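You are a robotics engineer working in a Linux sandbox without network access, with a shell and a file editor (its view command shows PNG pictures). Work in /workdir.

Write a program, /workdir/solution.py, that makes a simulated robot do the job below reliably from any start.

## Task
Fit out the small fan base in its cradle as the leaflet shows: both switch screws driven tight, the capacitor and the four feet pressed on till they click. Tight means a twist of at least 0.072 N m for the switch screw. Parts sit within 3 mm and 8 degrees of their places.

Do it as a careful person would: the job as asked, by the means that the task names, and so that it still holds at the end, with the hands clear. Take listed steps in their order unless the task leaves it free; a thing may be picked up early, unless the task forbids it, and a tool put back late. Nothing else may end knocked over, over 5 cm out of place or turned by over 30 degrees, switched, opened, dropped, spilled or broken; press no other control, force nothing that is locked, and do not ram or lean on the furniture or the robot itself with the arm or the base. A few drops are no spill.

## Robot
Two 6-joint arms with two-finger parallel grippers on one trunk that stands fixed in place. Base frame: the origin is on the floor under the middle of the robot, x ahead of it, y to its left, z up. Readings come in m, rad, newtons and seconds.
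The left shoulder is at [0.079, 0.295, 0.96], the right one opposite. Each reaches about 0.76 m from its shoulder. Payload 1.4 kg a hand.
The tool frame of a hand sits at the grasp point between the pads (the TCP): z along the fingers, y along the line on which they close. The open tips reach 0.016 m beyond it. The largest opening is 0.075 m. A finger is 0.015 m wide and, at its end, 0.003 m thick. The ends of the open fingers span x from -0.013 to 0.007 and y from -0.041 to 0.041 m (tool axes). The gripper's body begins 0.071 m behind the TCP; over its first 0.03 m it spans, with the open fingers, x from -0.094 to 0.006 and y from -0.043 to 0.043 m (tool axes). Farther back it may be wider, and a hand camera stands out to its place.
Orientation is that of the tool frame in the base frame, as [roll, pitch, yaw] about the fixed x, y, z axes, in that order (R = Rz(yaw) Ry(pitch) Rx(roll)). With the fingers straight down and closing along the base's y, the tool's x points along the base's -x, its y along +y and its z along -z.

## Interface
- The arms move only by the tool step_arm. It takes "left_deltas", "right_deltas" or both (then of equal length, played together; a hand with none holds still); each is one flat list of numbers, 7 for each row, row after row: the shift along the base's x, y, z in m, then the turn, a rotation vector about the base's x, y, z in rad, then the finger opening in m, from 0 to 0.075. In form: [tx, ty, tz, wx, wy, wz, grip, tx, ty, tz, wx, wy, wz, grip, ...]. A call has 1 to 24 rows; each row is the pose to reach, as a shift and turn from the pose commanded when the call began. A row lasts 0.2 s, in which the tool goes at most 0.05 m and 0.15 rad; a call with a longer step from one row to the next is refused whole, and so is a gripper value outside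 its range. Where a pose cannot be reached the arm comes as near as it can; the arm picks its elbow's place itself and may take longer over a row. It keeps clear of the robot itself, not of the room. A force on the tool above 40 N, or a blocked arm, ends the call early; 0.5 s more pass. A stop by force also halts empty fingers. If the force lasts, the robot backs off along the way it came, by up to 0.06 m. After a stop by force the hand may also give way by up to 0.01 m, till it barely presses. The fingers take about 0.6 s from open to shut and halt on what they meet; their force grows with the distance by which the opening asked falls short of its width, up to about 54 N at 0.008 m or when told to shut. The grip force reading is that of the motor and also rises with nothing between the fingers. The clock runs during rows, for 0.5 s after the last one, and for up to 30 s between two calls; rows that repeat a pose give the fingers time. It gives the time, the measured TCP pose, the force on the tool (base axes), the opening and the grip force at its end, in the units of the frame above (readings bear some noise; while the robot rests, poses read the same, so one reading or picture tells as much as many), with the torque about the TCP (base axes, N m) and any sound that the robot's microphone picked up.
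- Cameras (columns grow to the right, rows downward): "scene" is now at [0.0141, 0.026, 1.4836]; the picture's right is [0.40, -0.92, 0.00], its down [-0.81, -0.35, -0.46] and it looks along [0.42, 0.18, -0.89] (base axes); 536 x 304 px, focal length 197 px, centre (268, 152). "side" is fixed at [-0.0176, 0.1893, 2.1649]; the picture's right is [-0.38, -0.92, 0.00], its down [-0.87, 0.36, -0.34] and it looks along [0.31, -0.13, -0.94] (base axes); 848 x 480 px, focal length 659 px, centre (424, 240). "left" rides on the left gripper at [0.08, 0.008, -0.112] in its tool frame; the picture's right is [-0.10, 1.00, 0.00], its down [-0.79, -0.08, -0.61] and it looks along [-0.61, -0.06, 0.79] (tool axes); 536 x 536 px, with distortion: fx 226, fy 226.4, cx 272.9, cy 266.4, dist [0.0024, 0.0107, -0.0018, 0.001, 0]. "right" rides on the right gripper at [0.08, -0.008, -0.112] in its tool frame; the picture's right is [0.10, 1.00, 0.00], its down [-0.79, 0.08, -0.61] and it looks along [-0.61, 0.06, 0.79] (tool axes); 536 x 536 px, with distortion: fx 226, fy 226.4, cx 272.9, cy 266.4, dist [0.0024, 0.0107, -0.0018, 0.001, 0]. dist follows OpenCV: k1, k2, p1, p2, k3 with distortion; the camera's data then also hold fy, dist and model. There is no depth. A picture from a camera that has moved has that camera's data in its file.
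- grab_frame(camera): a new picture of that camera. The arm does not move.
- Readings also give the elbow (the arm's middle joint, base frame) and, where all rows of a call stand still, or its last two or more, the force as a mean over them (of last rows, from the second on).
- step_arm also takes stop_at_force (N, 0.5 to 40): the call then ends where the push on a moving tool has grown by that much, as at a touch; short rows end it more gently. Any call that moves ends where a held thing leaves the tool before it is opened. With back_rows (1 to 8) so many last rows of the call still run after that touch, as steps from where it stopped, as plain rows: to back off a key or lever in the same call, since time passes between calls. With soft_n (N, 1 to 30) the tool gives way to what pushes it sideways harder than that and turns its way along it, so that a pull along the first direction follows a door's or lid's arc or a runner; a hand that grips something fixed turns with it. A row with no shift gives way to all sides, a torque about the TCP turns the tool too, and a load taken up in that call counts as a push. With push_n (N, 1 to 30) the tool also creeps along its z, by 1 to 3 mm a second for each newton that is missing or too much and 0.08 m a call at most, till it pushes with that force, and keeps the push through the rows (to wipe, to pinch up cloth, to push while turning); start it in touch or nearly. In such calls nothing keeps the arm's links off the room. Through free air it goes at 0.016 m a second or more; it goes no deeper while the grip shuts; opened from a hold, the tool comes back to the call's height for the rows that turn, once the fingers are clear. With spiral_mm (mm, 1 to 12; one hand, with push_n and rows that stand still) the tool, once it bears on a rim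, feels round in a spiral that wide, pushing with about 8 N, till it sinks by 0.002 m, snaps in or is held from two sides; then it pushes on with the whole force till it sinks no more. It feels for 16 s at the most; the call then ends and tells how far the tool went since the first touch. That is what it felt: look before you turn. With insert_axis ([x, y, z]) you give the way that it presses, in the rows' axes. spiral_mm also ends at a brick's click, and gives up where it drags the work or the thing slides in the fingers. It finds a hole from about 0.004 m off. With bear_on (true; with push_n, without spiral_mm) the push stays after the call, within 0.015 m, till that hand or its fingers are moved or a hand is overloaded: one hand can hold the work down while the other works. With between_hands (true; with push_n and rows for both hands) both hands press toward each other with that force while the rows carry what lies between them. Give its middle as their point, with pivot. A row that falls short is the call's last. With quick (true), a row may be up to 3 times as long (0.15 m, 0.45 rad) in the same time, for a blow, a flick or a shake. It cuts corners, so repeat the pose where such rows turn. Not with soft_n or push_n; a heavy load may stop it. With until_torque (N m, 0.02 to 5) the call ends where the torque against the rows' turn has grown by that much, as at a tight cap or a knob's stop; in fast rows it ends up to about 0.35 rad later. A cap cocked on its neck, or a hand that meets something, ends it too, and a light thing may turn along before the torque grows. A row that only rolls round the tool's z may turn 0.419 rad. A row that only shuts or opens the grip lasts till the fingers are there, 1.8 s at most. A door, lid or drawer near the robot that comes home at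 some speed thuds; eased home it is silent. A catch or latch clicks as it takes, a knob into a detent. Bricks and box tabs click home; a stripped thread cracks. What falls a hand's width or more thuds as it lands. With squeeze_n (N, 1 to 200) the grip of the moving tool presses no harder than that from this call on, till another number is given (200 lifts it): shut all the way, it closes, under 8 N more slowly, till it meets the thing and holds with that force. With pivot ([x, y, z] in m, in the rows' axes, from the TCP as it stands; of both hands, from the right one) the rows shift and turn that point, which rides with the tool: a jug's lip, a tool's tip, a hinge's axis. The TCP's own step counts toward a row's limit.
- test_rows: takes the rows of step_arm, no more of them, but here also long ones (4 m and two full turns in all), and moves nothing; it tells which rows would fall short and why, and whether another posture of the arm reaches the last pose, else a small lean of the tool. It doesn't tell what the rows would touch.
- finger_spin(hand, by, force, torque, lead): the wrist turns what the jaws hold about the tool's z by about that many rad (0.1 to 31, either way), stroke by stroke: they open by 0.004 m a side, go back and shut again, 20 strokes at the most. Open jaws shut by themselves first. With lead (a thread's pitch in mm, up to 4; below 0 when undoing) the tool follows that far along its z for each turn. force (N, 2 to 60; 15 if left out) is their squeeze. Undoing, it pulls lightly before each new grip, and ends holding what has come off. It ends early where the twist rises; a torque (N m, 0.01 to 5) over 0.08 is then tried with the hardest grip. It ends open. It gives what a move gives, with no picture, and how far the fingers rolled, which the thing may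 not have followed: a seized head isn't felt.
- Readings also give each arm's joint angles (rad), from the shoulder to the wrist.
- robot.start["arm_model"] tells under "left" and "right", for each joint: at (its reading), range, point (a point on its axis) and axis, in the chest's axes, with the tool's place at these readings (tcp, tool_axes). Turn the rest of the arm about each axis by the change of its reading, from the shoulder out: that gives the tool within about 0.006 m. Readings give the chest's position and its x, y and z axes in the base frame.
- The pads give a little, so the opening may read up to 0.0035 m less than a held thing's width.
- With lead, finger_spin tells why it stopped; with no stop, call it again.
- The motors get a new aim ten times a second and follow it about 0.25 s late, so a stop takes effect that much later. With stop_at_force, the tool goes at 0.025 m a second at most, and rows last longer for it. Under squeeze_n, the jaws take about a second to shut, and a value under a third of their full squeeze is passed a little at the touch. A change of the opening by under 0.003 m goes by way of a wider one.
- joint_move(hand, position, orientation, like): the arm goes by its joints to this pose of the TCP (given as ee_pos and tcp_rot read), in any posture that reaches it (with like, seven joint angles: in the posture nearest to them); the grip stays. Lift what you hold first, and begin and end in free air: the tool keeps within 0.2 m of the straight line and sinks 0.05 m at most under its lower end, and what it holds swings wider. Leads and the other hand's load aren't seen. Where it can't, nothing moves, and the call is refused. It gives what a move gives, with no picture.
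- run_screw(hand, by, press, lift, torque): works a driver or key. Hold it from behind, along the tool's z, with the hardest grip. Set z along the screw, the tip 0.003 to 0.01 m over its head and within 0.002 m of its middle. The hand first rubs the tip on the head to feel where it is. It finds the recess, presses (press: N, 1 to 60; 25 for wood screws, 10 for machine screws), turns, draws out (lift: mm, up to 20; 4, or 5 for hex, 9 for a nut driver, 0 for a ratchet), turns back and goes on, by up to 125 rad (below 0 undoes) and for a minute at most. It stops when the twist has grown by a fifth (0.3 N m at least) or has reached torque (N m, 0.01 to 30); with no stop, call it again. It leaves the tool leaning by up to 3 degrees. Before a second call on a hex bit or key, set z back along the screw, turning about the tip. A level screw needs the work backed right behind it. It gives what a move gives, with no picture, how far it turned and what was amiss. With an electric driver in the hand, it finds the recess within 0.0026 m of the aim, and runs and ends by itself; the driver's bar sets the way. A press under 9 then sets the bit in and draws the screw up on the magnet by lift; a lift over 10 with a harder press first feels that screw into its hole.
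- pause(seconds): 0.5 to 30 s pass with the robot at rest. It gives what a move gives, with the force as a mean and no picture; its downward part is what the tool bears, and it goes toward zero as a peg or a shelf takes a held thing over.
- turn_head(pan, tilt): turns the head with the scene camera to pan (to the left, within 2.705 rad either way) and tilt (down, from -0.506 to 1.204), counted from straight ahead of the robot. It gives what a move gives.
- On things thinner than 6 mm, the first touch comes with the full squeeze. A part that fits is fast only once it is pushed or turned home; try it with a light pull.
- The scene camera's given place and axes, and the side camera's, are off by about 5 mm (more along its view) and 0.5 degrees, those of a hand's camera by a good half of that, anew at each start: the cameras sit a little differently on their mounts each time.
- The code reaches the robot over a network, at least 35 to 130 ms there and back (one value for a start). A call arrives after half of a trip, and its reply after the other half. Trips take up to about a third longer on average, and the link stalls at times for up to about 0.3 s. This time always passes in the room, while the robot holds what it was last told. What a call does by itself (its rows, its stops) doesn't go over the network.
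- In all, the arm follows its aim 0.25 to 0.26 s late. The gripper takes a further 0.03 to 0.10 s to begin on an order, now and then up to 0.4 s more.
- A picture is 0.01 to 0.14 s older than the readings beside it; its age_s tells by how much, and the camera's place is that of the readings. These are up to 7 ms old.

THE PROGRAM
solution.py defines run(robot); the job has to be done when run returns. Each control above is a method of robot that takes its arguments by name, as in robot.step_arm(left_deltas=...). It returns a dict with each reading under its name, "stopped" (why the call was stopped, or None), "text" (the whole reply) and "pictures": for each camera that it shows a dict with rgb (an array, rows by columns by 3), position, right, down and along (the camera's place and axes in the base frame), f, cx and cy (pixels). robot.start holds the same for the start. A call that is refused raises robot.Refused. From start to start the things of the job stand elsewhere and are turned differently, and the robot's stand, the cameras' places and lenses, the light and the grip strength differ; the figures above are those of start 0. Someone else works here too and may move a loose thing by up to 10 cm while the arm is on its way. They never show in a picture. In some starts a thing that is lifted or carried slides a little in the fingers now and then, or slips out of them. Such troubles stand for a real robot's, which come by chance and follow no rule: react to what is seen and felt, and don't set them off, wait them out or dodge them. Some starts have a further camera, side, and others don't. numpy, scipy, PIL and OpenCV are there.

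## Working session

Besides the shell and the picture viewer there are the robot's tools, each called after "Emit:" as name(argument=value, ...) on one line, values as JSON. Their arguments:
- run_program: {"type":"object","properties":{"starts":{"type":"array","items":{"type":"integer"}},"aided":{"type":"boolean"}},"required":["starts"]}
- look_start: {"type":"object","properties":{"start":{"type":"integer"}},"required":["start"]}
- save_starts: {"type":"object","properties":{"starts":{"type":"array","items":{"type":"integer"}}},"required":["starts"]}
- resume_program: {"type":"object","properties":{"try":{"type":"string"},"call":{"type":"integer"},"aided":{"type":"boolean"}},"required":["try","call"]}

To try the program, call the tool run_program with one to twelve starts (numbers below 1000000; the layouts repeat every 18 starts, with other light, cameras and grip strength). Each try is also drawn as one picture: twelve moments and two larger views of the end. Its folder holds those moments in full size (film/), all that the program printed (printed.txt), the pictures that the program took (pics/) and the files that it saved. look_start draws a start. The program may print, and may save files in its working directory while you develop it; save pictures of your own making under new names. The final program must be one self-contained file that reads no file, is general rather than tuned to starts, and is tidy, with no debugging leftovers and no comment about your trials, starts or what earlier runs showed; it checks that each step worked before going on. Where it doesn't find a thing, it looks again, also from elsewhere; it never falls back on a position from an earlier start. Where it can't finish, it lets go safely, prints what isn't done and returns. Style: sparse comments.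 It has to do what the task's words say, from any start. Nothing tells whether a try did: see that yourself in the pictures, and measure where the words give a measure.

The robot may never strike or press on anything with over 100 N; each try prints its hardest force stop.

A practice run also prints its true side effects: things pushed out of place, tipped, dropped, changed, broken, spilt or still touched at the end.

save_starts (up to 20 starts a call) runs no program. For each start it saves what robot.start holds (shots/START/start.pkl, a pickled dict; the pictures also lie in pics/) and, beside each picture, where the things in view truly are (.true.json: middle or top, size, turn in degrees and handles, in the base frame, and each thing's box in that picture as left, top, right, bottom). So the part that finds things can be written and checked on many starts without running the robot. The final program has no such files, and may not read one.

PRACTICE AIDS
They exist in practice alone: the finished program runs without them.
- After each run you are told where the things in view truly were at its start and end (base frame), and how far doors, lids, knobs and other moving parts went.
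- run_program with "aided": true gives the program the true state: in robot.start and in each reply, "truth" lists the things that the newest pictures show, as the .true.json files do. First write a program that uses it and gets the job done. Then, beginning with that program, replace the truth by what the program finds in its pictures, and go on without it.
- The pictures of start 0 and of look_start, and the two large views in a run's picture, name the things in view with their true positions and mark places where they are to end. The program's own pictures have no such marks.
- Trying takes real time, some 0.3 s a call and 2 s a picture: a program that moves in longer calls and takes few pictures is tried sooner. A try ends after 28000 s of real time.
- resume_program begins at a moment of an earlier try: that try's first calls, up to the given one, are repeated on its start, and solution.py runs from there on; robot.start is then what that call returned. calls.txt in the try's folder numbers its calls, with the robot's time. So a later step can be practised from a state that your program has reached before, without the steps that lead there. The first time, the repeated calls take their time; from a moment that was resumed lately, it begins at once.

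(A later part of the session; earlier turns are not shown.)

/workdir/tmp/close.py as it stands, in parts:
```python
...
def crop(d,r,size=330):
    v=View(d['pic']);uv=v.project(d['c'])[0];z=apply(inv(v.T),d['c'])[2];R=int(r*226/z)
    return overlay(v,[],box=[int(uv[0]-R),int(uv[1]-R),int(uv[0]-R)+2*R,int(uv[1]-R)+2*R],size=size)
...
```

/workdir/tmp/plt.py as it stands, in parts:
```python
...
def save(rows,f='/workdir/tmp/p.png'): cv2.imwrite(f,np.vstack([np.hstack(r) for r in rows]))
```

Emit:
run_program(starts=[186,187,188,189,190,191,192,193,194,195,196,197], aided=false)

```text
start 186: the program ran to its end; ended at 2746 s after 2311 calls; force stops 0; side effects: none; picture: runs/038_start186/film.png
truly, at the start (base frame, m): red piano key middle [0.33, 0.33, 0.753], turned 94.0 degrees; white piano key middle [0.387, 0.284, 0.753], turned 12.0 degrees; yellow piano key middle [0.395, -0.018, 0.753], turned -93.0 degrees; blue piano key middle [0.621, 0.332, 0.753], turned 20.0 degrees; piano switch middle [0.369, 0.44, 0.751], turned 83.0 degrees; ballast weight middle [0.402, -0.11, 0.749], turned -96.0 degrees; terminal block middle [0.482, -0.132, 0.747], turned -21.0 degrees; cord grommet middle [0.392, 0.214, 0.748], turned 76.0 degrees; vented base plate middle [0.554, 0.496, 0.755], turned 95.0 degrees; switch screw middle [0.542, -0.064, 0.748], turned 177.0 degrees; switch screw middle [0.638, 0.118, 0.748], turned 164.0 degrees; run capacitor middle [0.331, -0.047, 0.753], turned 36.0 degrees; push-in foot middle [0.296, 0.275, 0.752], turned -99.0 degrees; push-in foot middle [0.328, -0.197, 0.752], turned -99.0 degrees; push-in foot middle [0.367, 0.142, 0.752], turned 110.0 degrees; push-in foot middle [0.556, 0.029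, 0.752], turned -19.0 degrees
truly, at the end (base frame, m): red piano key middle [0.481, 0.223, 0.78], turned 90.0 degrees; white piano key middle [0.481, 0.201, 0.78], turned -90.0 degrees; yellow piano key middle [0.48, 0.18, 0.78], turned 90.0 degrees; blue piano key middle [0.48, 0.157, 0.78], turned -90.0 degrees; piano switch middle [0.48, 0.19, 0.804], turned -90.0 degrees; ballast weight middle [0.532, 0.245, 0.788], turned 90.0 degrees; terminal block middle [0.52, 0.198, 0.786], turned -90.0 degrees; cord grommet middle [0.588, 0.19, 0.809], turned -90.0 degrees; vented base plate middle [0.514, 0.19, 0.823], turned -90.0 degrees; run capacitor middle [0.532, 0.143, 0.792], turned 90.0 degrees; push-in foot middle [0.571, 0.271, 0.82], turned -51.0 degrees; push-in foot middle [0.57, 0.109, 0.82], turned 68.0 degrees; push-in foot middle [0.459, 0.271, 0.82], turned -157.0 degrees; push-in foot middle [0.458, 0.109, 0.82], turned -168.0 degrees; brass thumb nut middle [0.355, 0.625, 0.745], turned -95.0 degrees; motor rotor middle [0.39, 0.72, 0.805], turned -90.0 degrees
All parts are fitted.

start 187: the program ran to its end; ended at 3384 s after 3668 calls; force stops 0; side effects: none; picture: runs/038_start187/film.png
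truly, at the start (base frame, m): red piano key middle [0.48, 0.19, 0.753], turned 59.0 degrees; white piano key middle [0.496, 0.32, 0.753], turned 17.0 degrees; yellow piano key middle [0.405, 0.006, 0.753], turned -47.0 degrees; blue piano key middle [0.406, 0.376, 0.753], turned -66.0 degrees; piano switch middle [0.457, 0.027, 0.751], turned -84.0 degrees; ballast weight middle [0.692, -0.054, 0.749], turned -2.0 degrees; terminal block middle [0.511, -0.066, 0.747], turned 55.0 degrees; cord grommet middle [0.433, 0.176, 0.748], turned -18.0 degrees; vented base plate middle [0.633, 0.397, 0.758], turned -104.0 degrees; switch screw middle [0.38, 0.117, 0.748], turned -125.0 degrees; switch screw middle [0.397, -0.04, 0.748], turned -150.0 degrees; run capacitor middle [0.472, -0.219, 0.753], turned 81.0 degrees; push-in foot middle [0.456, -0.082, 0.752], turned -31.0 degrees; push-in foot middle [0.739, -0.009, 0.752], turned 105.0 degrees; push-in foot middle [0.684, -0.013, 0.748], turned 56.0 degrees; push-in foot middle [0.683, -0.175, 0.75], turned 119.0 degrees
truly, at the end (base frame, m): red piano key middle [0.58, 0.174, 0.78], turned -90.0 degrees; white piano key middle [0.58, 0.152, 0.78], turned 90.0 degrees; yellow piano key middle [0.58, 0.13, 0.78], turned -90.0 degrees; blue piano key middle [0.58, 0.108, 0.78], turned -90.0 degrees; piano switch middle [0.58, 0.141, 0.804], turned -90.0 degrees; ballast weight middle [0.692, -0.054, 0.749], turned -2.0 degrees; terminal block middle [0.511, -0.066, 0.747], turned 55.0 degrees; cord grommet middle [0.433, 0.176, 0.748], turned -18.0 degrees; vented base plate middle [0.633, 0.397, 0.758], turned -104.0 degrees; switch screw middle [0.58, 0.079, 0.794], turned 24.0 degrees; run capacitor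 middle [0.472, -0.219, 0.753], turned 81.0 degrees; push-in foot middle [0.456, -0.082, 0.752], turned -31.0 degrees; push-in foot middle [0.73, -0.067, 0.752], turned -89.0 degrees; push-in foot middle [0.684, -0.013, 0.748], turned 56.0 degrees; push-in foot middle [0.683, -0.175, 0.75], turned 119.0 degrees; black bearing cap middle [0.405, 0.68, 0.745], turned -93.0 degrees
Beginning the step again: the driver does not go into its stand
Beginning the step again: the driver does not go into its stand
Beginning the step again: the driver does not go into its stand
Stopped: the driver does not go into its stand
Not done: fit the capacitor, fit the terminal, fit the weight, fit the grommet, fit the plate, fit the foot, fit the foot, fit the foot, fit the foot, tighten a screw, put back the driver

start 188: the program ran to its end; ended at 2244 s after 1898 calls; force stops 0; side effects: none; picture: runs/038_start188/film.png
truly, at the start (base frame, m): red piano key middle [0.436, 0.052, 0.753], turned -31.0 degrees; white piano key middle [0.438, 0.113, 0.753], turned -21.0 degrees; yellow piano key middle [0.355, 0.331, 0.753], turned 119.0 degrees; blue piano key middle [0.383, 0.388, 0.753], turned 147.0 degrees; piano switch middle [0.341, -0.003, 0.751], turned 88.0 degrees; ballast weight middle [0.652, -0.031, 0.749], turned 127.0 degrees; terminal block middle [0.375, -0.162, 0.747], turned -101.0 degrees; cord grommet middle [0.389, 0.226, 0.748], turned 75.0 degrees; vented base plate middle [0.614, 0.36, 0.758], turned 97.0 degrees; switch screw middle [0.344, 0.145, 0.748], turned -144.0 degrees; switch screw middle [0.405, -0.145, 0.743], turned -23.0 degrees; run capacitor middle [0.438, -0.044, 0.753], turned -46.0 degrees; push-in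 foot middle [0.419, -0.256, 0.752], turned -16.0 degrees; push-in foot middle [0.403, 0.182, 0.752], turned 167.0 degrees; push-in foot middle [0.387, 0.062, 0.752], turned -152.0 degrees; push-in foot middle [0.596, -0.018, 0.752], turned 77.0 degrees
truly, at the end (base frame, m): red piano key middle [0.531, 0.173, 0.78], turned -90.0 degrees; white piano key middle [0.531, 0.151, 0.78], turned -90.0 degrees; yellow piano key middle [0.532, 0.129, 0.78], turned -90.0 degrees; blue piano key middle [0.532, 0.107, 0.78], turned -90.0 degrees; piano switch middle [0.531, 0.14, 0.804], turned -90.0 degrees; ballast weight middle [0.583, 0.195, 0.788], turned 91.0 degrees; terminal block middle [0.571, 0.148, 0.786], turned -90.0 degrees; cord grommet middle [0.639, 0.141, 0.809], turned 90.0 degrees; vented base plate middle [0.565, 0.14, 0.823], turned 90.0 degrees; run capacitor middle [0.583, 0.093, 0.792], turned -89.0 degrees; push-in foot middle [0.51, 0.059, 0.82], turned -167.0 degrees; push-in foot middle [0.509, 0.221, 0.82], turned -29.0 degrees; push-in foot middle [0.621, 0.221, 0.82], turned -34.0 degrees; push-in foot middle [0.622, 0.059, 0.82], turned 47.0 degrees; motor rotor middle [0.44, 0.67, 0.805], turned -90.0 degrees; rocker switch middle [0.42, -0.468, 0.755], turned -95.0 degrees
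Beginning the step again: the driver cannot be put back
All parts are fitted.

start 189: the program ran to its end; ended at 2747 s after 2370 calls; force stops 1, the hardest at 40 N; side effects: none; picture: runs/038_start189/film.png
truly, at the start (base frame, m): red piano key middle [0.372, 0.319, 0.753], turned 9.0 degrees; white piano key middle [0.242, 0.302, 0.753], turned -16.0 degrees; yellow piano key middle [0.326, 0.398, 0.753], turned 47.0 degrees; blue piano key middle [0.21, 0.444, 0.753], turned 174.0 degrees; piano switch middle [0.28, 0.371, 0.751], turned -52.0 degrees; ballast weight middle [0.555, 0.428, 0.749], turned -49.0 degrees; terminal block middle [0.512, 0.459, 0.747], turned 48.0 degrees; cord grommet middle [0.137, 0.526, 0.748], turned 132.0 degrees; vented base plate middle [0.174, 0.73, 0.756], turned 16.0 degrees; switch screw middle [0.395, 0.263, 0.748], turned 43.0 degrees; run capacitor middle [0.412, 0.174, 0.753], turned -153.0 degrees; push-in foot middle [0.337, 0.237, 0.752], turned -106.0 degrees; push-in foot middle [0.507, 0.112, 0.752], turned 114.0 degrees; push-in foot middle [0.569, 0.482, 0.752], turned -174.0 degrees; push-in foot middle [0.606, 0.313, 0.752], turned 177.0 degrees; small fan base middle [0.371, 0.499, 0.787], turned -45.0 degrees
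truly, at the end (base frame, m): red piano key middle [0.324, 0.497, 0.78], turned -46.0 degrees; white piano key middle [0.339, 0.481, 0.78], turned -45.0 degrees; yellow piano key middle [0.355, 0.466, 0.78], turned -46.0 degrees; blue piano key middle [0.37, 0.45, 0.78], turned 135.0 degrees; piano switch middle [0.347, 0.473, 0.804], turned 135.0 degrees; ballast weight middle [0.345, 0.549, 0.788], turned -45.0 degrees; terminal block middle [0.37, 0.507, 0.786], turned 134.0 degrees; cord grommet middle [0.423, 0.55, 0.809], turned -45.0 degrees; vented base plate middle [0.371, 0.498, 0.823], turned 135.0 degrees; run capacitor middle [0.417, 0.477, 0.792], turned 135.0 degrees; push-in foot middle [0.354, 0.595, 0.82], turned 75.0 degrees; push-in foot middle [0.468, 0.48, 0.82], turned -20.0 degrees; push-in foot middle [0.274, 0.515, 0.82], turned -39.0 degrees; push-in foot middle [0.389, 0.401, 0.82], turned -31.0 degrees; small fan base middle [0.371, 0.498, 0.787], turned -45.0 degrees; plate rest middle [0.219, 0.665, 0.746], turned -45.0 degrees
Beginning the step again: the driver is not to be found
Not done: put back the driver

start 190: the program ran to its end; ended at 2370 s after 2112 calls; force stops 0; side effects: none; picture: runs/038_start190/film.png
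truly, at the start (base frame, m): red piano key middle [0.513, 0.042, 0.753], turned 90.0 degrees; white piano key middle [0.514, 0.319, 0.753], turned -73.0 degrees; yellow piano key middle [0.436, -0.188, 0.753], turned 144.0 degrees; blue piano key middle [0.418, 0.291, 0.753], turned 11.0 degrees; piano switch middle [0.465, 0.025, 0.751], turned -94.0 degrees; ballast weight middle [0.68, -0.083, 0.749], turned 120.0 degrees; terminal block middle [0.497, -0.079, 0.747], turned -141.0 degrees; cord grommet middle [0.459, 0.241, 0.748], turned 0.0 degrees; vented base plate middle [0.656, 0.363, 0.758], turned -76.0 degrees; switch screw middle [0.389, -0.209, 0.748], turned -66.0 degrees; switch screw middle [0.49, -0.131, 0.748], turned 28.0 degrees; run capacitor middle [0.406, 0.024, 0.753], turned 88.0 degrees; push-in foot middle [0.554, -0.04, 0.752], turned 137.0 degrees; push-in foot middle [0.489, -0.181, 0.752], turned 176.0 degrees; push-in foot middle [0.418, -0.088, 0.752], turned -146.0 degrees; push-in foot middle [0.571, -0.242, 0.752], turned 107.0 degrees
truly, at the end (base frame, m): red piano key middle [0.581, 0.123, 0.78], turned 91.0 degrees; white piano key middle [0.581, 0.101, 0.78], turned -90.0 degrees; yellow piano key middle [0.581, 0.079, 0.78], turned -89.0 degrees; blue piano key middle [0.582, 0.057, 0.78], turned 91.0 degrees; piano switch middle [0.581, 0.091, 0.804], turned 90.0 degrees; ballast weight middle [0.633, 0.145, 0.788], turned 90.0 degrees; terminal block middle [0.621, 0.098, 0.786], turned -90.0 degrees; cord grommet middle [0.689, 0.091, 0.809], turned 91.0 degrees; vented base plate middle [0.616, 0.091, 0.823], turned -89.0 degrees; run capacitor middle [0.633, 0.044, 0.792], turned 90.0 degrees; push-in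 foot middle [0.672, 0.01, 0.82], turned -130.0 degrees; push-in foot middle [0.67, 0.172, 0.82], turned -141.0 degrees; push-in foot middle [0.558, 0.171, 0.82], turned -115.0 degrees; push-in foot middle [0.56, 0.009, 0.82], turned 77.0 degrees; black bearing cap middle [0.405, 0.63, 0.745], turned -93.0 degrees; motor rotor middle [0.49, 0.62, 0.805], turned -90.0 degrees
All parts are fitted.

start 191: the program ran to its end; ended at 2417 s after 2064 calls; force stops 0; side effects: none; picture: runs/038_start191/film.png
truly, at the start (base frame, m): red piano key middle [0.64, 0.282, 0.753], turned 89.0 degrees; white piano key middle [0.33, 0.476, 0.753], turned 23.0 degrees; yellow piano key middle [0.341, 0.428, 0.753], turned 144.0 degrees; blue piano key middle [0.363, 0.275, 0.753], turned 158.0 degrees; piano switch middle [0.37, 0.118, 0.751], turned -95.0 degrees; ballast weight middle [0.57, 0.002, 0.749], turned -65.0 degrees; terminal block middle [0.55, -0.16, 0.747], turned -52.0 degrees; cord grommet middle [0.391, 0.338, 0.748], turned -83.0 degrees; vented base plate middle [0.528, 0.451, 0.758], turned 107.0 degrees; switch screw middle [0.291, 0.157, 0.748], turned 52.0 degrees; switch screw middle [0.381, -0.15, 0.748], turned -51.0 degrees; run capacitor middle [0.325, -0.142, 0.753], turned -152.0 degrees; push-in foot middle [0.391, -0.037, 0.752], turned -99.0 degrees; push-in foot middle [0.333, -0.039, 0.752], turned -26.0 degrees; push-in foot middle [0.636, 0.179, 0.752], turned 145.0 degrees; push-in foot middle [0.456, -0.138, 0.752], turned -110.0 degrees
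truly, at the end (base frame, m): red piano key middle [0.482, 0.223, 0.78], turned -90.0 degrees; white piano key middle [0.481, 0.201, 0.78], turned -91.0 degrees; yellow piano key middle [0.481, 0.179, 0.78], turned -91.0 degrees; piano switch middle [0.481, 0.19, 0.804], turned -91.0 degrees; ballast weight middle [0.533, 0.245, 0.788], turned 89.0 degrees; terminal block middle [0.521, 0.198, 0.786], turned 90.0 degrees; cord grommet middle [0.589, 0.189, 0.809], turned -91.0 degrees; vented base plate middle [0.515, 0.19, 0.823], turned -90.0 degrees; run capacitor middle [0.533, 0.143, 0.792], turned -90.0 degrees; push-in foot middle [0.46, 0.271, 0.82], turned -53.0 degrees; push-in foot middle [0.572, 0.271, 0.82], turned 19.0 degrees; push-in foot middle [0.459, 0.109, 0.82], turned -66.0 degrees; push-in foot middle [0.571, 0.109, 0.82], turned -66.0 degrees; rocker switch middle [0.37, -0.418, 0.755], turned -95.0 degrees; brass thumb nut middle [0.355, 0.625, 0.745], turned -95.0 degrees; motor rotor middle [0.39, 0.72, 0.805], turned -90.0 degrees
All parts are fitted.

start 192: the program ran to its end; ended at 2283 s after 1899 calls; force stops 0; side effects: none; picture: runs/038_start192/film.png
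truly, at the start (base frame, m): red piano key middle [0.341, 0.121, 0.753], turned -25.0 degrees; white piano key middle [0.373, 0.232, 0.753], turned 110.0 degrees; yellow piano key middle [0.344, -0.152, 0.753], turned -21.0 degrees; blue piano key middle [0.624, 0.163, 0.753], turned -13.0 degrees; piano switch middle [0.386, 0.021, 0.751], turned -91.0 degrees; ballast weight middle [0.303, -0.007, 0.749], turned -41.0 degrees; terminal block middle [0.402, -0.236, 0.747], turned 46.0 degrees; cord grommet middle [0.415, 0.29, 0.748], turned -42.0 degrees; vented base plate middle [0.534, 0.401, 0.755], turned -87.0 degrees; switch screw middle [0.279, -0.055, 0.748], turned 32.0 degrees; run capacitor middle [0.34, -0.255, 0.753], turned 47.0 degrees; push-in foot middle [0.411, -0.086, 0.752], turned -68.0 degrees; push-in foot middle [0.572, -0.264, 0.752], turned -98.0 degrees; push-in foot middle [0.489, -0.24, 0.752], turned 87.0 degrees; push-in foot middle [0.377, 0.172, 0.752], turned -165.0 degrees; small fan base middle [0.515, 0.09, 0.787], turned -90.0 degrees
truly, at the end (base frame, m): red piano key middle [0.481, 0.124, 0.78], turned -90.0 degrees; white piano key middle [0.481, 0.102, 0.78], turned 90.0 degrees; yellow piano key middle [0.481, 0.08, 0.78], turned -90.0 degrees; blue piano key middle [0.481, 0.058, 0.78], turned -90.0 degrees; piano switch middle [0.481, 0.091, 0.804], turned -89.0 degrees; ballast weight middle [0.533, 0.146, 0.788], turned 90.0 degrees; terminal block middle [0.521, 0.099, 0.786], turned 91.0 degrees; cord grommet middle [0.589, 0.091, 0.809], turned -90.0 degrees; vented base plate middle [0.515, 0.091, 0.823], turned 90.0 degrees; switch screw middle [0.481, 0.152, 0.792], turned 78.0 degrees; run capacitor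 middle [0.533, 0.044, 0.792], turned 90.0 degrees; push-in foot middle [0.571, 0.172, 0.82], turned -157.0 degrees; push-in foot middle [0.459, 0.01, 0.82], turned -69.0 degrees; push-in foot middle [0.571, 0.01, 0.82], turned 26.0 degrees; push-in foot middle [0.459, 0.172, 0.82], turned 27.0 degrees; motor rotor middle [0.39, 0.62, 0.805], turned -90.0 degrees
All parts are fitted.

start 193: the program ran to its end; ended at 1004 s after 675 calls; force stops 0; side effects: none; picture: runs/038_start193/film.png
truly, at the start (base frame, m): red piano key middle [0.466, 0.442, 0.753], turned -52.0 degrees; white piano key middle [0.483, 0.17, 0.753], turned 56.0 degrees; yellow piano key middle [0.713, 0.278, 0.753], turned -75.0 degrees; blue piano key middle [0.547, 0.276, 0.753], turned -44.0 degrees; piano switch middle [0.474, 0.062, 0.751], turned -86.0 degrees; ballast weight middle [0.721, -0.023, 0.749], turned -72.0 degrees; terminal block middle [0.443, -0.117, 0.747], turned 3.0 degrees; cord grommet middle [0.466, 0.382, 0.748], turned 26.0 degrees; vented base plate middle [0.608, 0.396, 0.758], turned 8.0 degrees; switch screw middle [0.533, -0.201, 0.748], turned -90.0 degrees; run capacitor middle [0.381, 0.168, 0.753], turned 44.0 degrees; push-in foot middle [0.491, 0.256, 0.752], turned 46.0 degrees; push-in foot middle [0.667, -0.015, 0.752], turned -26.0 degrees; push-in foot middle [0.453, -0.157, 0.752], turned -151.0 degrees; push-in foot middle [0.405, 0.019, 0.752], turned -19.0 degrees; fuse base middle [0.47, -0.405, 0.753], turned -92.0 degrees
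truly, at the end (base frame, m): red piano key middle [0.581, 0.174, 0.78], turned 91.0 degrees; white piano key middle [0.581, 0.152, 0.78], turned 89.0 degrees; yellow piano key middle [0.58, 0.13, 0.78], turned -90.0 degrees; blue piano key middle [0.581, 0.108, 0.78], turned -90.0 degrees; piano switch middle [0.58, 0.141, 0.804], turned 90.0 degrees; ballast weight middle [0.674, -0.068, 0.749], turned -45.0 degrees; terminal block middle [0.443, -0.117, 0.747], turned 3.0 degrees; cord grommet middle [0.466, 0.382, 0.748], turned 26.0 degrees; vented base plate middle [0.608, 0.396, 0.758], turned 8.0 degrees; run capacitor middle [0.381, 0.168, 0.753], turned 44.0 degrees; push-in foot middle [0.491, 0.256, 0.752], turned 46.0 degrees; push-in foot middle [0.667, -0.015, 0.752], turned -26.0 degrees; push-in foot middle [0.453, -0.157, 0.752], turned -151.0 degrees; push-in foot middle [0.387, -0.017, 0.752], turned -60.0 degrees; rocker switch middle [0.47, -0.468, 0.755], turned -95.0 degrees; black bearing cap middle [0.405, 0.68, 0.745], turned -93.0 degrees
Beginning the step again: the screw is out of reach
Beginning the step again: the screw is out of reach
Beginning the step again: the screw is out of reach
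Stopped: the screw is out of reach
Not done: fit the screw, fit the screw, fit the capacitor, fit the terminal, fit the weight, fit the grommet, fit the plate, fit the foot, fit the foot, fit the foot, fit the foot, tighten a screw, tighten a screw

start 194: the program ran to its end; ended at 2077 s after 1770 calls; force stops 0; side effects: none; picture: runs/038_start194/film.png
truly, at the start (base frame, m): red piano key middle [0.579, 0.264, 0.753], turned -154.0 degrees; white piano key middle [0.355, 0.165, 0.753], turned -29.0 degrees; yellow piano key middle [0.323, 0.299, 0.753], turned -48.0 degrees; blue piano key middle [0.308, 0.142, 0.753], turned 40.0 degrees; piano switch middle [0.337, 0.039, 0.751], turned -71.0 degrees; ballast weight middle [0.546, -0.031, 0.749], turned 27.0 degrees; terminal block middle [0.337, -0.217, 0.747], turned -63.0 degrees; cord grommet middle [0.264, 0.268, 0.748], turned 54.0 degrees; vented base plate middle [0.495, 0.376, 0.758], turned 0.0 degrees; switch screw middle [0.239, 0.006, 0.748], turned -137.0 degrees; switch screw middle [0.276, 0.049, 0.748], turned -97.0 degrees; run capacitor middle [0.311, -0.13, 0.753], turned 42.0 degrees; push-in foot middle [0.568, 0.202, 0.752], turned -160.0 degrees; push-in foot middle [0.537, -0.086, 0.752], turned 88.0 degrees; push-in foot middle [0.251, 0.164, 0.752], turned -59.0 degrees; push-in foot middle [0.411, 0.004, 0.752], turned 154.0 degrees
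truly, at the end (base frame, m): red piano key middle [0.43, 0.173, 0.78], turned 90.0 degrees; white piano key middle [0.43, 0.151, 0.78], turned 90.0 degrees; yellow piano key middle [0.43, 0.129, 0.78], turned -90.0 degrees; blue piano key middle [0.43, 0.107, 0.78], turned 90.0 degrees; piano switch middle [0.43, 0.141, 0.804], turned -90.0 degrees; ballast weight middle [0.482, 0.196, 0.788], turned 90.0 degrees; terminal block middle [0.47, 0.149, 0.786], turned -90.0 degrees; cord grommet middle [0.538, 0.141, 0.809], turned 90.0 degrees; vented base plate middle [0.465, 0.14, 0.823], turned -90.0 degrees; switch screw middle [0.43, 0.08, 0.792], turned -59.0 degrees; switch screw middle [0.43, 0.202, 0.792], turned 30.0 degrees; run capacitor middle [0.482, 0.094, 0.792], turned -90.0 degrees; push-in foot middle [0.408, 0.222, 0.82], turned -161.0 degrees; push-in foot middle [0.408, 0.06, 0.82], turned 104.0 degrees; push-in foot middle [0.52, 0.222, 0.82], turned 108.0 degrees; push-in foot middle [0.52, 0.06, 0.82], turned 124.0 degrees
All parts are fitted.

start 195: the program ran to its end; ended at 2593 s after 2381 calls; force stops 0; side effects: none; picture: runs/038_start195/film.png
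truly, at the start (base frame, m): red piano key middle [0.396, 0.07, 0.753], turned -163.0 degrees; white piano key middle [0.389, 0.308, 0.753], turned 48.0 degrees; yellow piano key middle [0.397, -0.015, 0.753], turned 110.0 degrees; blue piano key middle [0.38, 0.368, 0.753], turned -143.0 degrees; piano switch middle [0.401, 0.153, 0.751], turned -20.0 degrees; ballast weight middle [0.685, 0.12, 0.749], turned -80.0 degrees; terminal block middle [0.428, -0.097, 0.747], turned -90.0 degrees; cord grommet middle [0.449, 0.323, 0.748], turned -32.0 degrees; vented base plate middle [0.589, 0.382, 0.758], turned 171.0 degrees; switch screw middle [0.495, -0.193, 0.748], turned -154.0 degrees; switch screw middle [0.344, -0.045, 0.748], turned 35.0 degrees; run capacitor middle [0.396, -0.186, 0.753], turned 15.0 degrees; push-in foot middle [0.654, -0.07, 0.752], turned -162.0 degrees; push-in foot middle [0.543, -0.205, 0.752], turned -117.0 degrees; push-in foot middle [0.438, 0.07, 0.752], turned -132.0 degrees; push-in foot middle [0.61, -0.025, 0.752], turned -28.0 degrees
truly, at the end (base frame, m): red piano key middle [0.531, 0.174, 0.78], turned -90.0 degrees; white piano key middle [0.531, 0.152, 0.78], turned 90.0 degrees; yellow piano key middle [0.531, 0.13, 0.78], turned -90.0 degrees; blue piano key middle [0.531, 0.108, 0.78], turned -90.0 degrees; piano switch middle [0.531, 0.141, 0.804], turned 90.0 degrees; ballast weight middle [0.583, 0.196, 0.788], turned 90.0 degrees; terminal block middle [0.571, 0.148, 0.786], turned -90.0 degrees; cord grommet middle [0.639, 0.141, 0.809], turned -90.0 degrees; vented base plate middle [0.566, 0.141, 0.823], turned 90.0 degrees; run capacitor middle [0.583, 0.094, 0.792], turned 90.0 degrees; push-in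 foot middle [0.509, 0.222, 0.82], turned -163.0 degrees; push-in foot middle [0.509, 0.06, 0.82], turned -37.0 degrees; push-in foot middle [0.621, 0.06, 0.82], turned -117.0 degrees; push-in foot middle [0.621, 0.222, 0.82], turned 19.0 degrees; motor rotor middle [0.44, 0.67, 0.805], turned -90.0 degrees; rocker switch middle [0.42, -0.468, 0.755], turned -95.0 degrees
All parts are fitted.

start 196: the program ran to its end; ended at 2481 s after 2090 calls; force stops 0; side effects: none; picture: runs/038_start196/film.png
truly, at the start (base frame, m): red piano key middle [0.623, -0.05, 0.753], turned 161.0 degrees; white piano key middle [0.395, 0.244, 0.753], turned 128.0 degrees; yellow piano key middle [0.408, -0.12, 0.753], turned -40.0 degrees; blue piano key middle [0.329, 0.243, 0.753], turned 7.0 degrees; piano switch middle [0.368, -0.017, 0.751], turned 98.0 degrees; ballast weight middle [0.593, -0.16, 0.749], turned 0.0 degrees; terminal block middle [0.399, -0.217, 0.747], turned 90.0 degrees; cord grommet middle [0.444, 0.185, 0.748], turned 42.0 degrees; vented base plate middle [0.533, 0.35, 0.755], turned 82.0 degrees; switch screw middle [0.297, 0.08, 0.748], turned -16.0 degrees; switch screw middle [0.652, -0.011, 0.748], turned -101.0 degrees; run capacitor middle [0.299, 0.004, 0.753], turned -117.0 degrees; push-in foot middle [0.313, -0.08, 0.752], turned -96.0 degrees; push-in foot middle [0.401, -0.295, 0.752], turned 150.0 degrees; push-in foot middle [0.338, -0.334, 0.752], turned -114.0 degrees; push-in foot middle [0.569, -0.097, 0.752], turned 73.0 degrees
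truly, at the end (base frame, m): red piano key middle [0.481, 0.074, 0.78], turned 90.0 degrees; white piano key middle [0.481, 0.052, 0.78], turned 90.0 degrees; yellow piano key middle [0.481, 0.03, 0.78], turned -90.0 degrees; blue piano key middle [0.481, 0.008, 0.78], turned 90.0 degrees; piano switch middle [0.481, 0.041, 0.804], turned 89.0 degrees; ballast weight middle [0.532, 0.096, 0.788], turned -90.0 degrees; terminal block middle [0.521, 0.049, 0.786], turned 90.0 degrees; cord grommet middle [0.588, 0.041, 0.809], turned 89.0 degrees; vented base plate middle [0.515, 0.041, 0.823], turned -90.0 degrees; run capacitor middle [0.532, -0.006, 0.792], turned -90.0 degrees; push-in foot middle [0.571, 0.122, 0.82], turned 69.0 degrees; push-in foot middle [0.57, -0.04, 0.82], turned 88.0 degrees; push-in foot middle [0.458, -0.04, 0.82], turned 170.0 degrees; push-in foot middle [0.459, 0.122, 0.82], turned 89.0 degrees; motor rotor middle [0.39, 0.57, 0.805], turned -90.0 degrees; black bearing cap middle [0.305, 0.58, 0.745], turned -93.0 degrees
All parts are fitted.

start 197: the program ran to its end; ended at 2439 s after 2030 calls; force stops 0; side effects: none; picture: runs/038_start197/film.png
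truly, at the start (base frame, m): red piano key middle [0.414, 0.36, 0.753], turned 26.0 degrees; white piano key middle [0.421, 0.065, 0.753], turned -130.0 degrees; yellow piano key middle [0.466, 0.303, 0.753], turned -177.0 degrees; blue piano key middle [0.351, 0.14, 0.753], turned -55.0 degrees; piano switch middle [0.395, -0.063, 0.751], turned 82.0 degrees; ballast weight middle [0.646, -0.154, 0.749], turned -179.0 degrees; terminal block middle [0.596, -0.114, 0.747], turned 98.0 degrees; cord grommet middle [0.419, 0.167, 0.748], turned 84.0 degrees; vented base plate middle [0.602, 0.277, 0.758], turned 66.0 degrees; switch screw middle [0.435, 0.166, 0.748], turned 65.0 degrees; switch screw middle [0.475, -0.087, 0.743], turned -170.0 degrees; run capacitor middle [0.568, -0.296, 0.753], turned 141.0 degrees; push-in foot middle [0.449, -0.156, 0.752], turned 12.0 degrees; push-in foot middle [0.448, -0.117, 0.752], turned -171.0 degrees; push-in foot middle [0.45, -0.26, 0.752], turned -140.0 degrees; push-in foot middle [0.378, -0.285, 0.752], turned 160.0 degrees
truly, at the end (base frame, m): red piano key middle [0.53, 0.073, 0.78], turned 90.0 degrees; white piano key middle [0.53, 0.051, 0.78], turned 90.0 degrees; yellow piano key middle [0.53, 0.028, 0.78], turned -90.0 degrees; blue piano key middle [0.531, 0.006, 0.78], turned 90.0 degrees; piano switch middle [0.53, 0.039, 0.804], turned 90.0 degrees; ballast weight middle [0.582, 0.095, 0.788], turned -90.0 degrees; terminal block middle [0.57, 0.047, 0.786], turned 89.0 degrees; cord grommet middle [0.638, 0.039, 0.809], turned 90.0 degrees; vented base plate middle [0.564, 0.04, 0.823], turned -90.0 degrees; run capacitor middle [0.582, -0.007, 0.792], turned 90.0 degrees; push-in foot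 middle [0.509, 0.121, 0.82], turned -48.0 degrees; push-in foot middle [0.62, -0.041, 0.82], turned -176.0 degrees; push-in foot middle [0.508, -0.041, 0.82], turned 25.0 degrees; push-in foot middle [0.621, 0.121, 0.82], turned -124.0 degrees; motor rotor middle [0.44, 0.57, 0.805], turned -90.0 degrees; black bearing cap middle [0.355, 0.58, 0.745], turned -93.0 degrees
All parts are fitted.
```

```bash
cd /workdir; cmp solution.py bak/solution_038.py && echo same; ls runs | tail -15; for s in 187 189 193; do echo "== $s"; ls runs/038_start$s; cat runs/038_start$s/printed.txt | tail -20; done
```

```text
same
037_start171
037_start172
037_start175
038_start186
038_start187
038_start188
038_start189
038_start190
038_start191
038_start192
038_start193
038_start194
038_start195
038_start196
038_start197
== 187
calls.txt
film
film.png
pics
printed.txt
solution.py
Beginning the step again: the driver does not go into its stand
Beginning the step again: the driver does not go into its stand
Beginning the step again: the driver does not go into its stand
Stopped: the driver does not go into its stand
Not done: fit the capacitor, fit the terminal, fit the weight, fit the grommet, fit the plate, fit the foot, fit the foot, fit the foot, fit the foot, tighten a screw, put back the driver
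== 189
calls.txt
film
film.png
pics
printed.txt
solution.py
Beginning the step again: the driver is not to be found
Not done: put back the driver
== 193
calls.txt
film
film.png
pics
printed.txt
solution.py
Beginning the step again: the screw is out of reach
Beginning the step again: the screw is out of reach
Beginning the step again: the screw is out of reach
Stopped: the screw is out of reach
Not done: fit the screw, fit the screw, fit the capacitor, fit the terminal, fit the weight, fit the grommet, fit the plate, fit the foot, fit the foot, fit the foot, fit the foot, tighten a screw, tighten a screw
```

View /workdir/runs/038_start189/film.png

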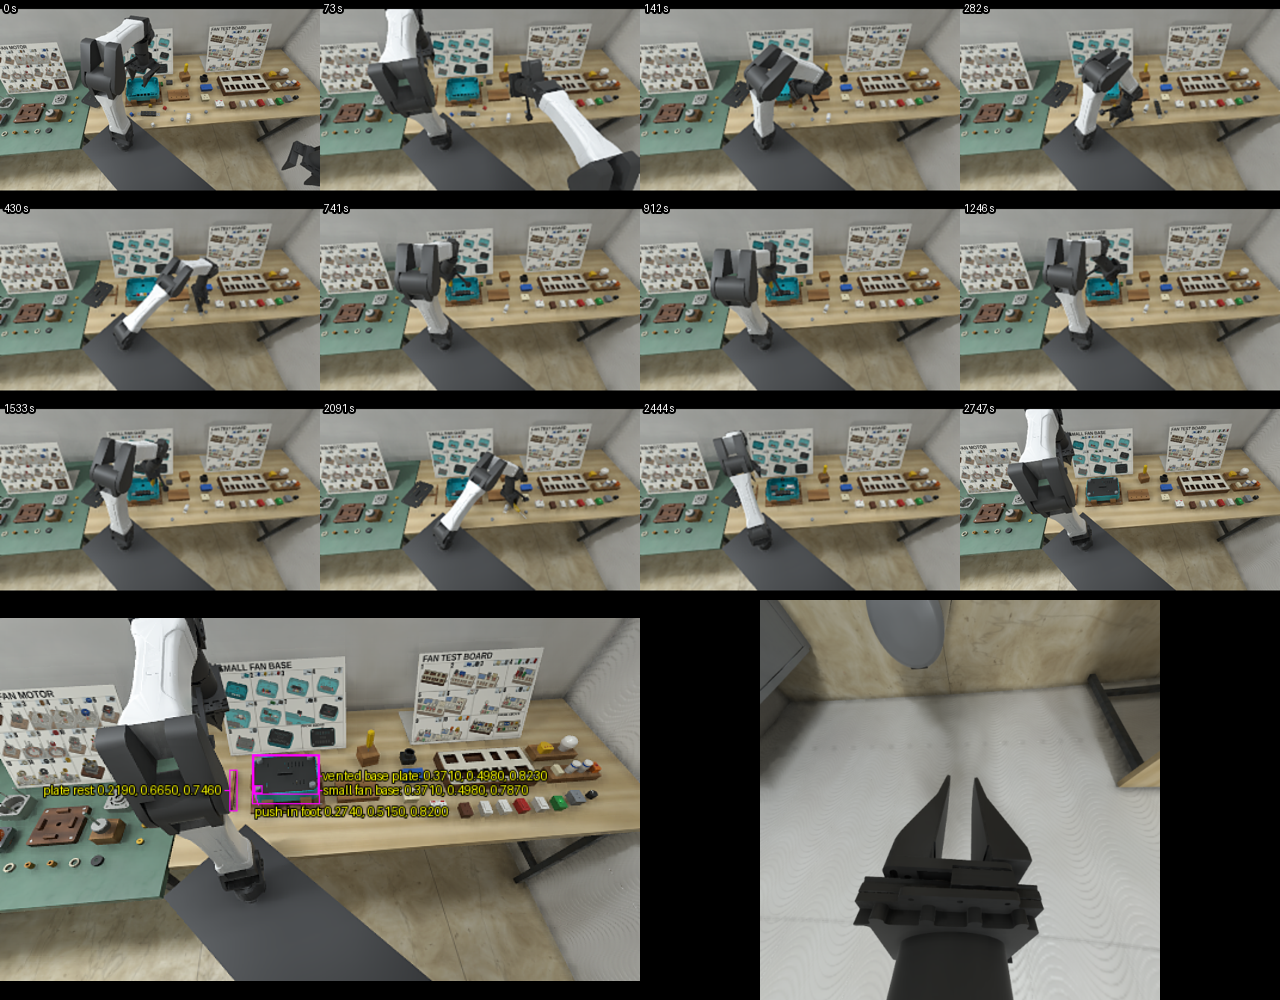

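```bash
cd /workdir; ls runs/038_start189/film; ls runs/038_start189/pics | tail -12; tail -40 runs/038_start189/calls.txt | cut -c1-200; grep -n "not to be found" -B25 -A10 solution.py | sed -n 1,140p
```

```text
00_0s.png
01_73s.png
02_141s.png
03_282s.png
04_430s.png
05_741s.png
06_912s.png
07_1246s.png
08_1533s.png
09_2091s.png
10_2444s.png
11_2747s.png
988_left.json
988_left.png
991_left.json
991_left.png
993_left.json
993_left.png
995_left.json
995_left.png
997_left.json
997_left.png
999_left.json
999_left.png
2331 2712.8 s step_arm
2332 2713.0 s grab_frame
2333 2714.3 s step_arm
2334 2714.4 s grab_frame
2335 2715.8 s step_arm
2336 2715.9 s grab_frame
2337 2717.3 s step_arm
2338 2717.4 s grab_frame
2339 2718.9 s step_arm
2340 2719.0 s grab_frame
2341 2720.4 s step_arm
2342 2720.5 s grab_frame
2343 2721.9 s step_arm
2344 2722.0 s grab_frame
2345 2723.3 s step_arm
2346 2723.5 s grab_frame
2347 2724.8 s step_arm
2348 2724.9 s grab_frame
2349 2727.4 s step_arm
2350 2727.5 s grab_frame
2351 2728.8 s step_arm
2352 2730.0 s step_arm
2353 2731.2 s step_arm
2354 2731.4 s grab_frame
2355 2732.4 s step_arm
2356 2734.1 s step_arm
2357 2735.4 s step_arm
2358 2735.5 s grab_frame
2359 2736.8 s step_arm
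2360 2736.9 s grab_frame
2361 2738.2 s step_arm
2362 2738.3 s grab_frame
2363 2739.6 s step_arm
2364 2739.7 s grab_frame
2365 2741.0 s step_arm
2366 2741.1 s grab_frame
2367 2742.4 s step_arm
2368 2744.1 s step_arm
2369 2744.9 s joint_move
2370 2747.3 s step_arm
1706-                if missing[0] in USUALLY_AT and near is None else 0
1707-            spot = spots.pop(k)
1708-            spot = spot + EZ * (FLOOR * MM * (beyond_wall(apply(inv(bench.base), spot)) < 0) + 0.005)
1709-            view = glance(bench, spot, 0.32 if 'plate' in missing else 0.22, show=spot + np.c_[COMPASS * 0.02, np.zeros(16)])
1710-        else:
1711-            view, false = None, list(false_screws(bench, found, views))
1712-            if not false or turn > 32:
1713-                return [s for s in found if s not in false]
1714-            seen = [s for s in seen if not any(s.matches(other, 0.007) for other in false)]
1715-        if view is not None:
1716-            views.append(view)
1717-            new = likely(study(bench, view, list(wanted)))
1718-            if doubtful and not any(o.matches(s, 0.008 + 0.1 * s.shape.ball[3]) and o.score > 0.3 for o in new):
1719-                new += slide(view, s.name)
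1720-                if not view.hidden(s.at[None])[0] and not any(o.matches(s, 0.008 + 0.1 * s.shape.ball[3]) and o.score > 0.3 for o in new):
1721-                    for o in seen:
1722-                        o.weight *= 0.01 if o.matches(s, 0.015) else 1
1723-            seen += new
1724-
1725-
1726-def recover(bench, thing, near, views=()):
1727-    """Find a thing again that is not where it was."""
1728-    thing.T, thing.near = None, near
1729-    found = search(bench, {thing.name: 1}, list(views), near)
1730-    if not found:
1731:        raise Missing('the %s is not to be found' % thing.name)
1732-    thing.T, thing.rest = found[0].T, found[0].rest
1733-
1734-
1735-def seek_lost(bench, seats):
1736-    for thing in bench.things:
1737-        if thing.T is None and thing.held is None and any(seat.name == thing.name for seat in seats):
1738-            recover(bench, thing, thing.near)
1739-
1740-
1741-def survey(bench):
--
2906-        self.driver.held = self.driver.held @ pose(None, EZ * 0.11) @ pose(rot((d[1], -d[0], 0))) @ pose(None, -EZ * 0.11)
2907-
2908-    def sight(self, view, stand, wide):
2909-        """Find how the driver leans in its stand."""
2910-        driver, top = self.driver, stand.top(self.bench)
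2911-        unhide(view, driver.T)
2912-        hinge = pose(None, EZ * (top[2] - driver.T[2, 3]))
2913-        prior = (flat(*top, yaw_of(driver.T)) if stand.block else pose(driver.T[:3, :3], top)) @ inv(hinge)
2914-        A = adjoint(inv(hinge))
2915-        stiff = A.T @ np.diag(1 / np.square([stand.play, stand.play, 0.001] + [stand.lean / 2 if wide else 0.015] * 2 + [1e-3])) @ A
2916-        leans = [(0, 0)] + ([d * stand.lean * k / 3 for k in (1, 2, 3) for d in COMPASS[::4 - k]] if wide else list(COMPASS[::4] * 0.03))
2917-        fit = best_fit(view, DRIVER, [prior @ hinge @ pose(rot((*d, 0))) @ inv(hinge) for d in leans], stiff, prior, (6, 4, 3, 2, 1.5, 1.5))
2918-        if fit.share < 0.5 and not wide:
2919-            return self.sight(view, stand, True)
2920-        if fit.share > 0.48:
2921-            driver.T = fit.T
2922-        return fit.share > 0.48
2923-
2924-    def find(self):
2925-        """Look for the driver and its block anew."""
2926-        bench, driver, block = self.bench, self.driver, self.block.block
2927-        near, driver.T, block.T, last = self.near, None, None, block.T
2928-        found = {s.name: s for s in search(bench, {'driver': 1, 'tool block': 1}, [], near)}
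2929-        block.T = found['tool block'].T if 'tool block' in found else last
2930-        if 'driver' not in found:
2931:            raise Missing('the driver is not to be found')
2932-        driver.T, driver.rest = found['driver'].T, found['driver'].rest
2933-        self.stand = None if driver.rest else min([self.block] + self.posts, key=lambda s: math.dist(s.top(bench), driver.at))
2934-
2935-    def pick_up(self):
2936-        """Take the driver from where it has fallen, so that it can be stood up again."""
2937-        bench, driver = self.bench, self.driver
2938-        for _ in range(4):
2939-            if driver.T is None:
2940-                break
2941-            moves = []
```

View /workdir/runs/038_start187/film.png

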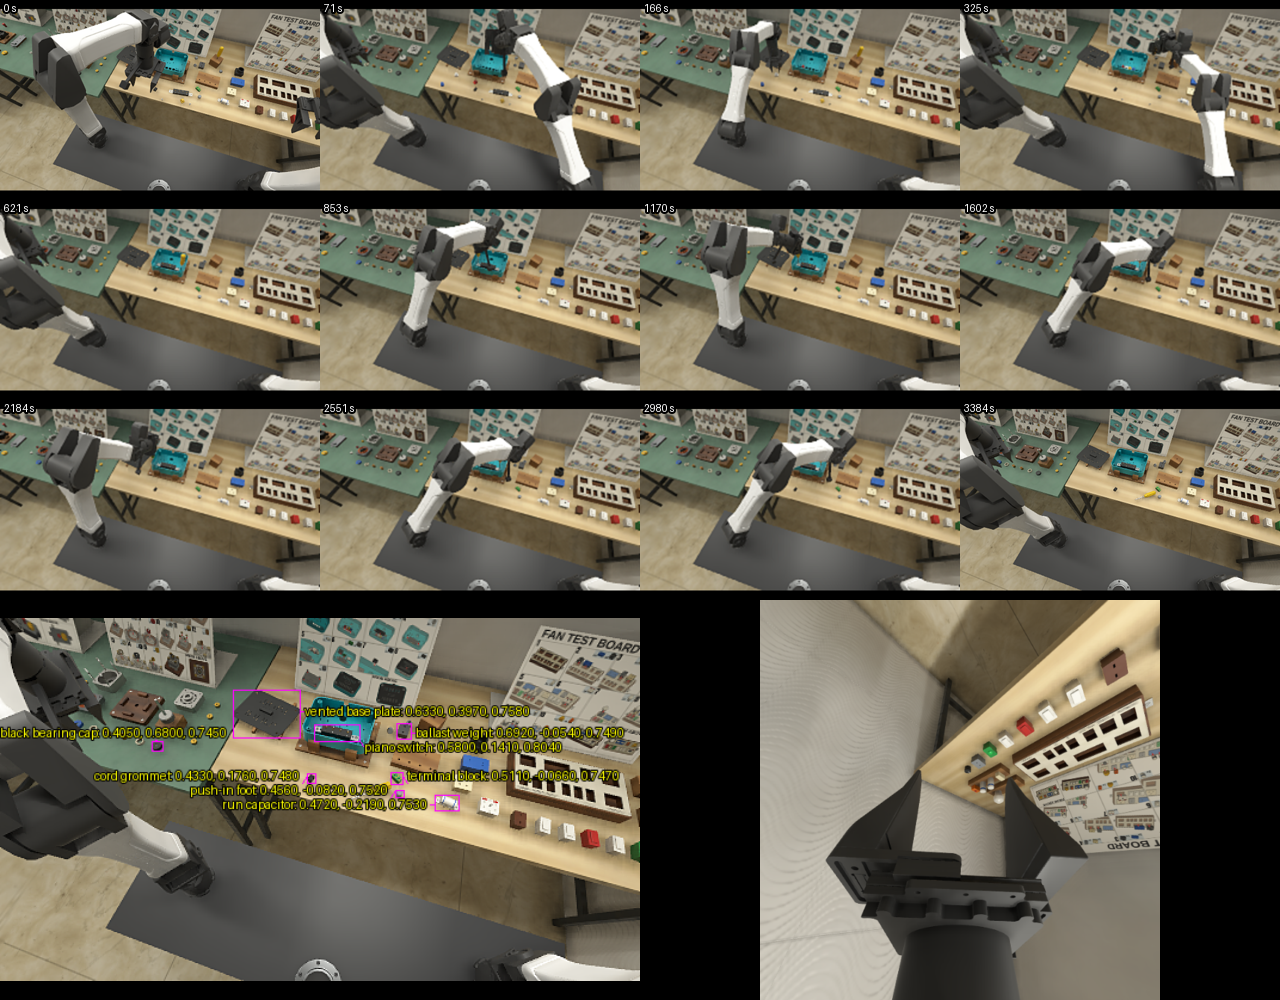

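View /workdir/runs/038_start193/film.png

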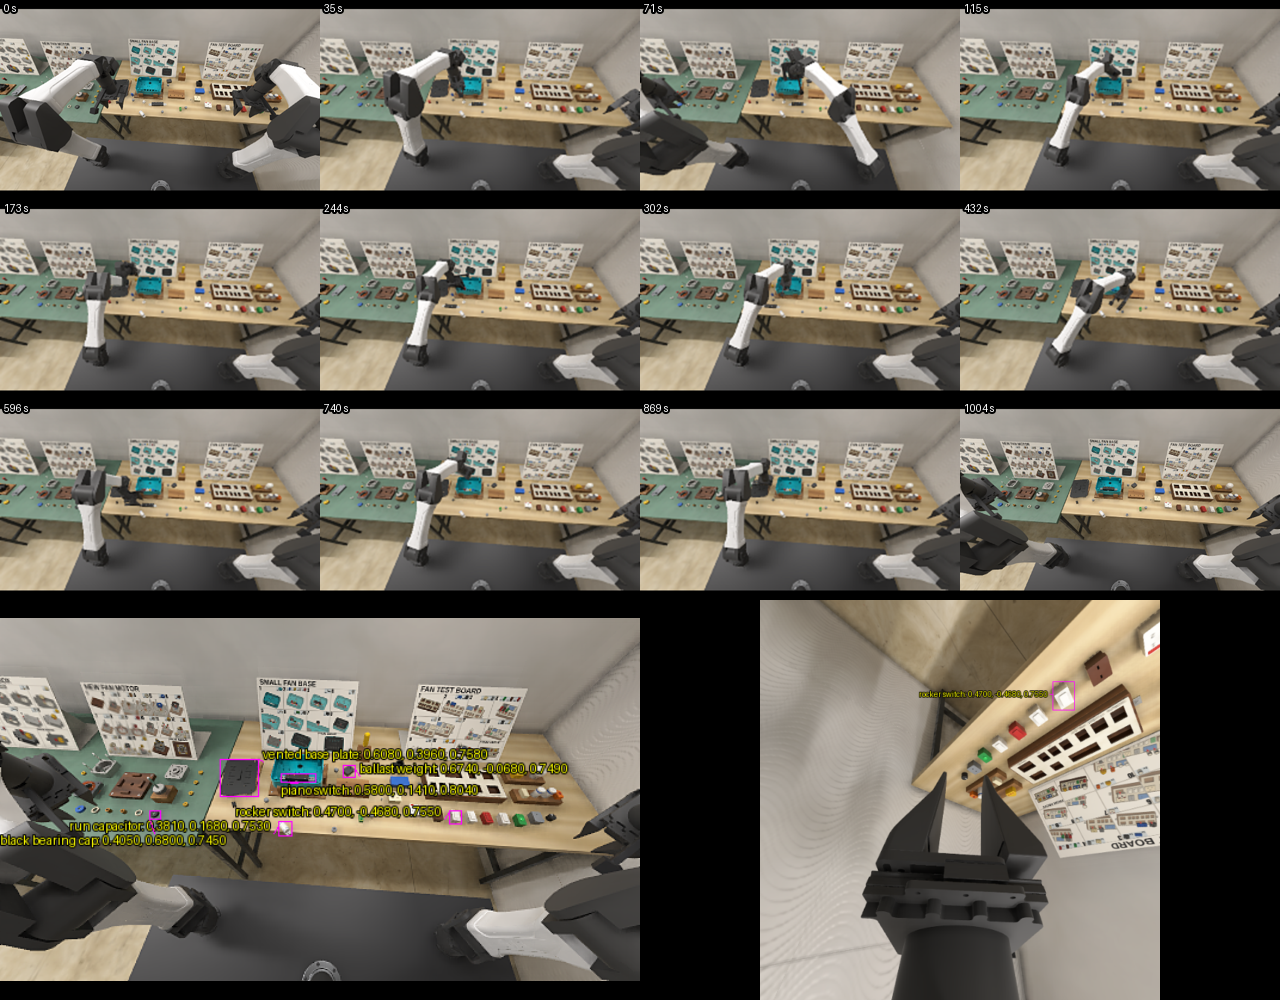

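```bash
cd /workdir; python - <<'E'
from PIL import Image
import glob
d='runs/038_start189/film/'
fs=['00_0s.png','05_741s.png','08_1533s.png','09_2091s.png','10_2444s.png','11_2747s.png']
ims=[Image.open(d+f) for f in fs]
print([i.size for i in ims])
W,H=ims[0].size
box=(int(W*.37),int(H*.25),int(W*.68),int(H*.62))
out=Image.new('RGB',(1500,680))
for k,i in enumerate(ims):
    out.paste(i.crop(box).resize((500,340),Image.LANCZOS),((k%3)*500,(k//3)*340))
out.save('tmp/z189.png')
E
ls -t runs/038_start189/pics/*.png | head -5
```

```text
[(640, 400), (640, 400), (640, 400), (640, 400), (640, 400), (640, 400)]
runs/038_start189/pics/000_left.png
runs/038_start189/pics/000_right.png
runs/038_start189/pics/000_scene.png
runs/038_start189/pics/000_side.png
runs/038_start189/pics/007_scene.png
```

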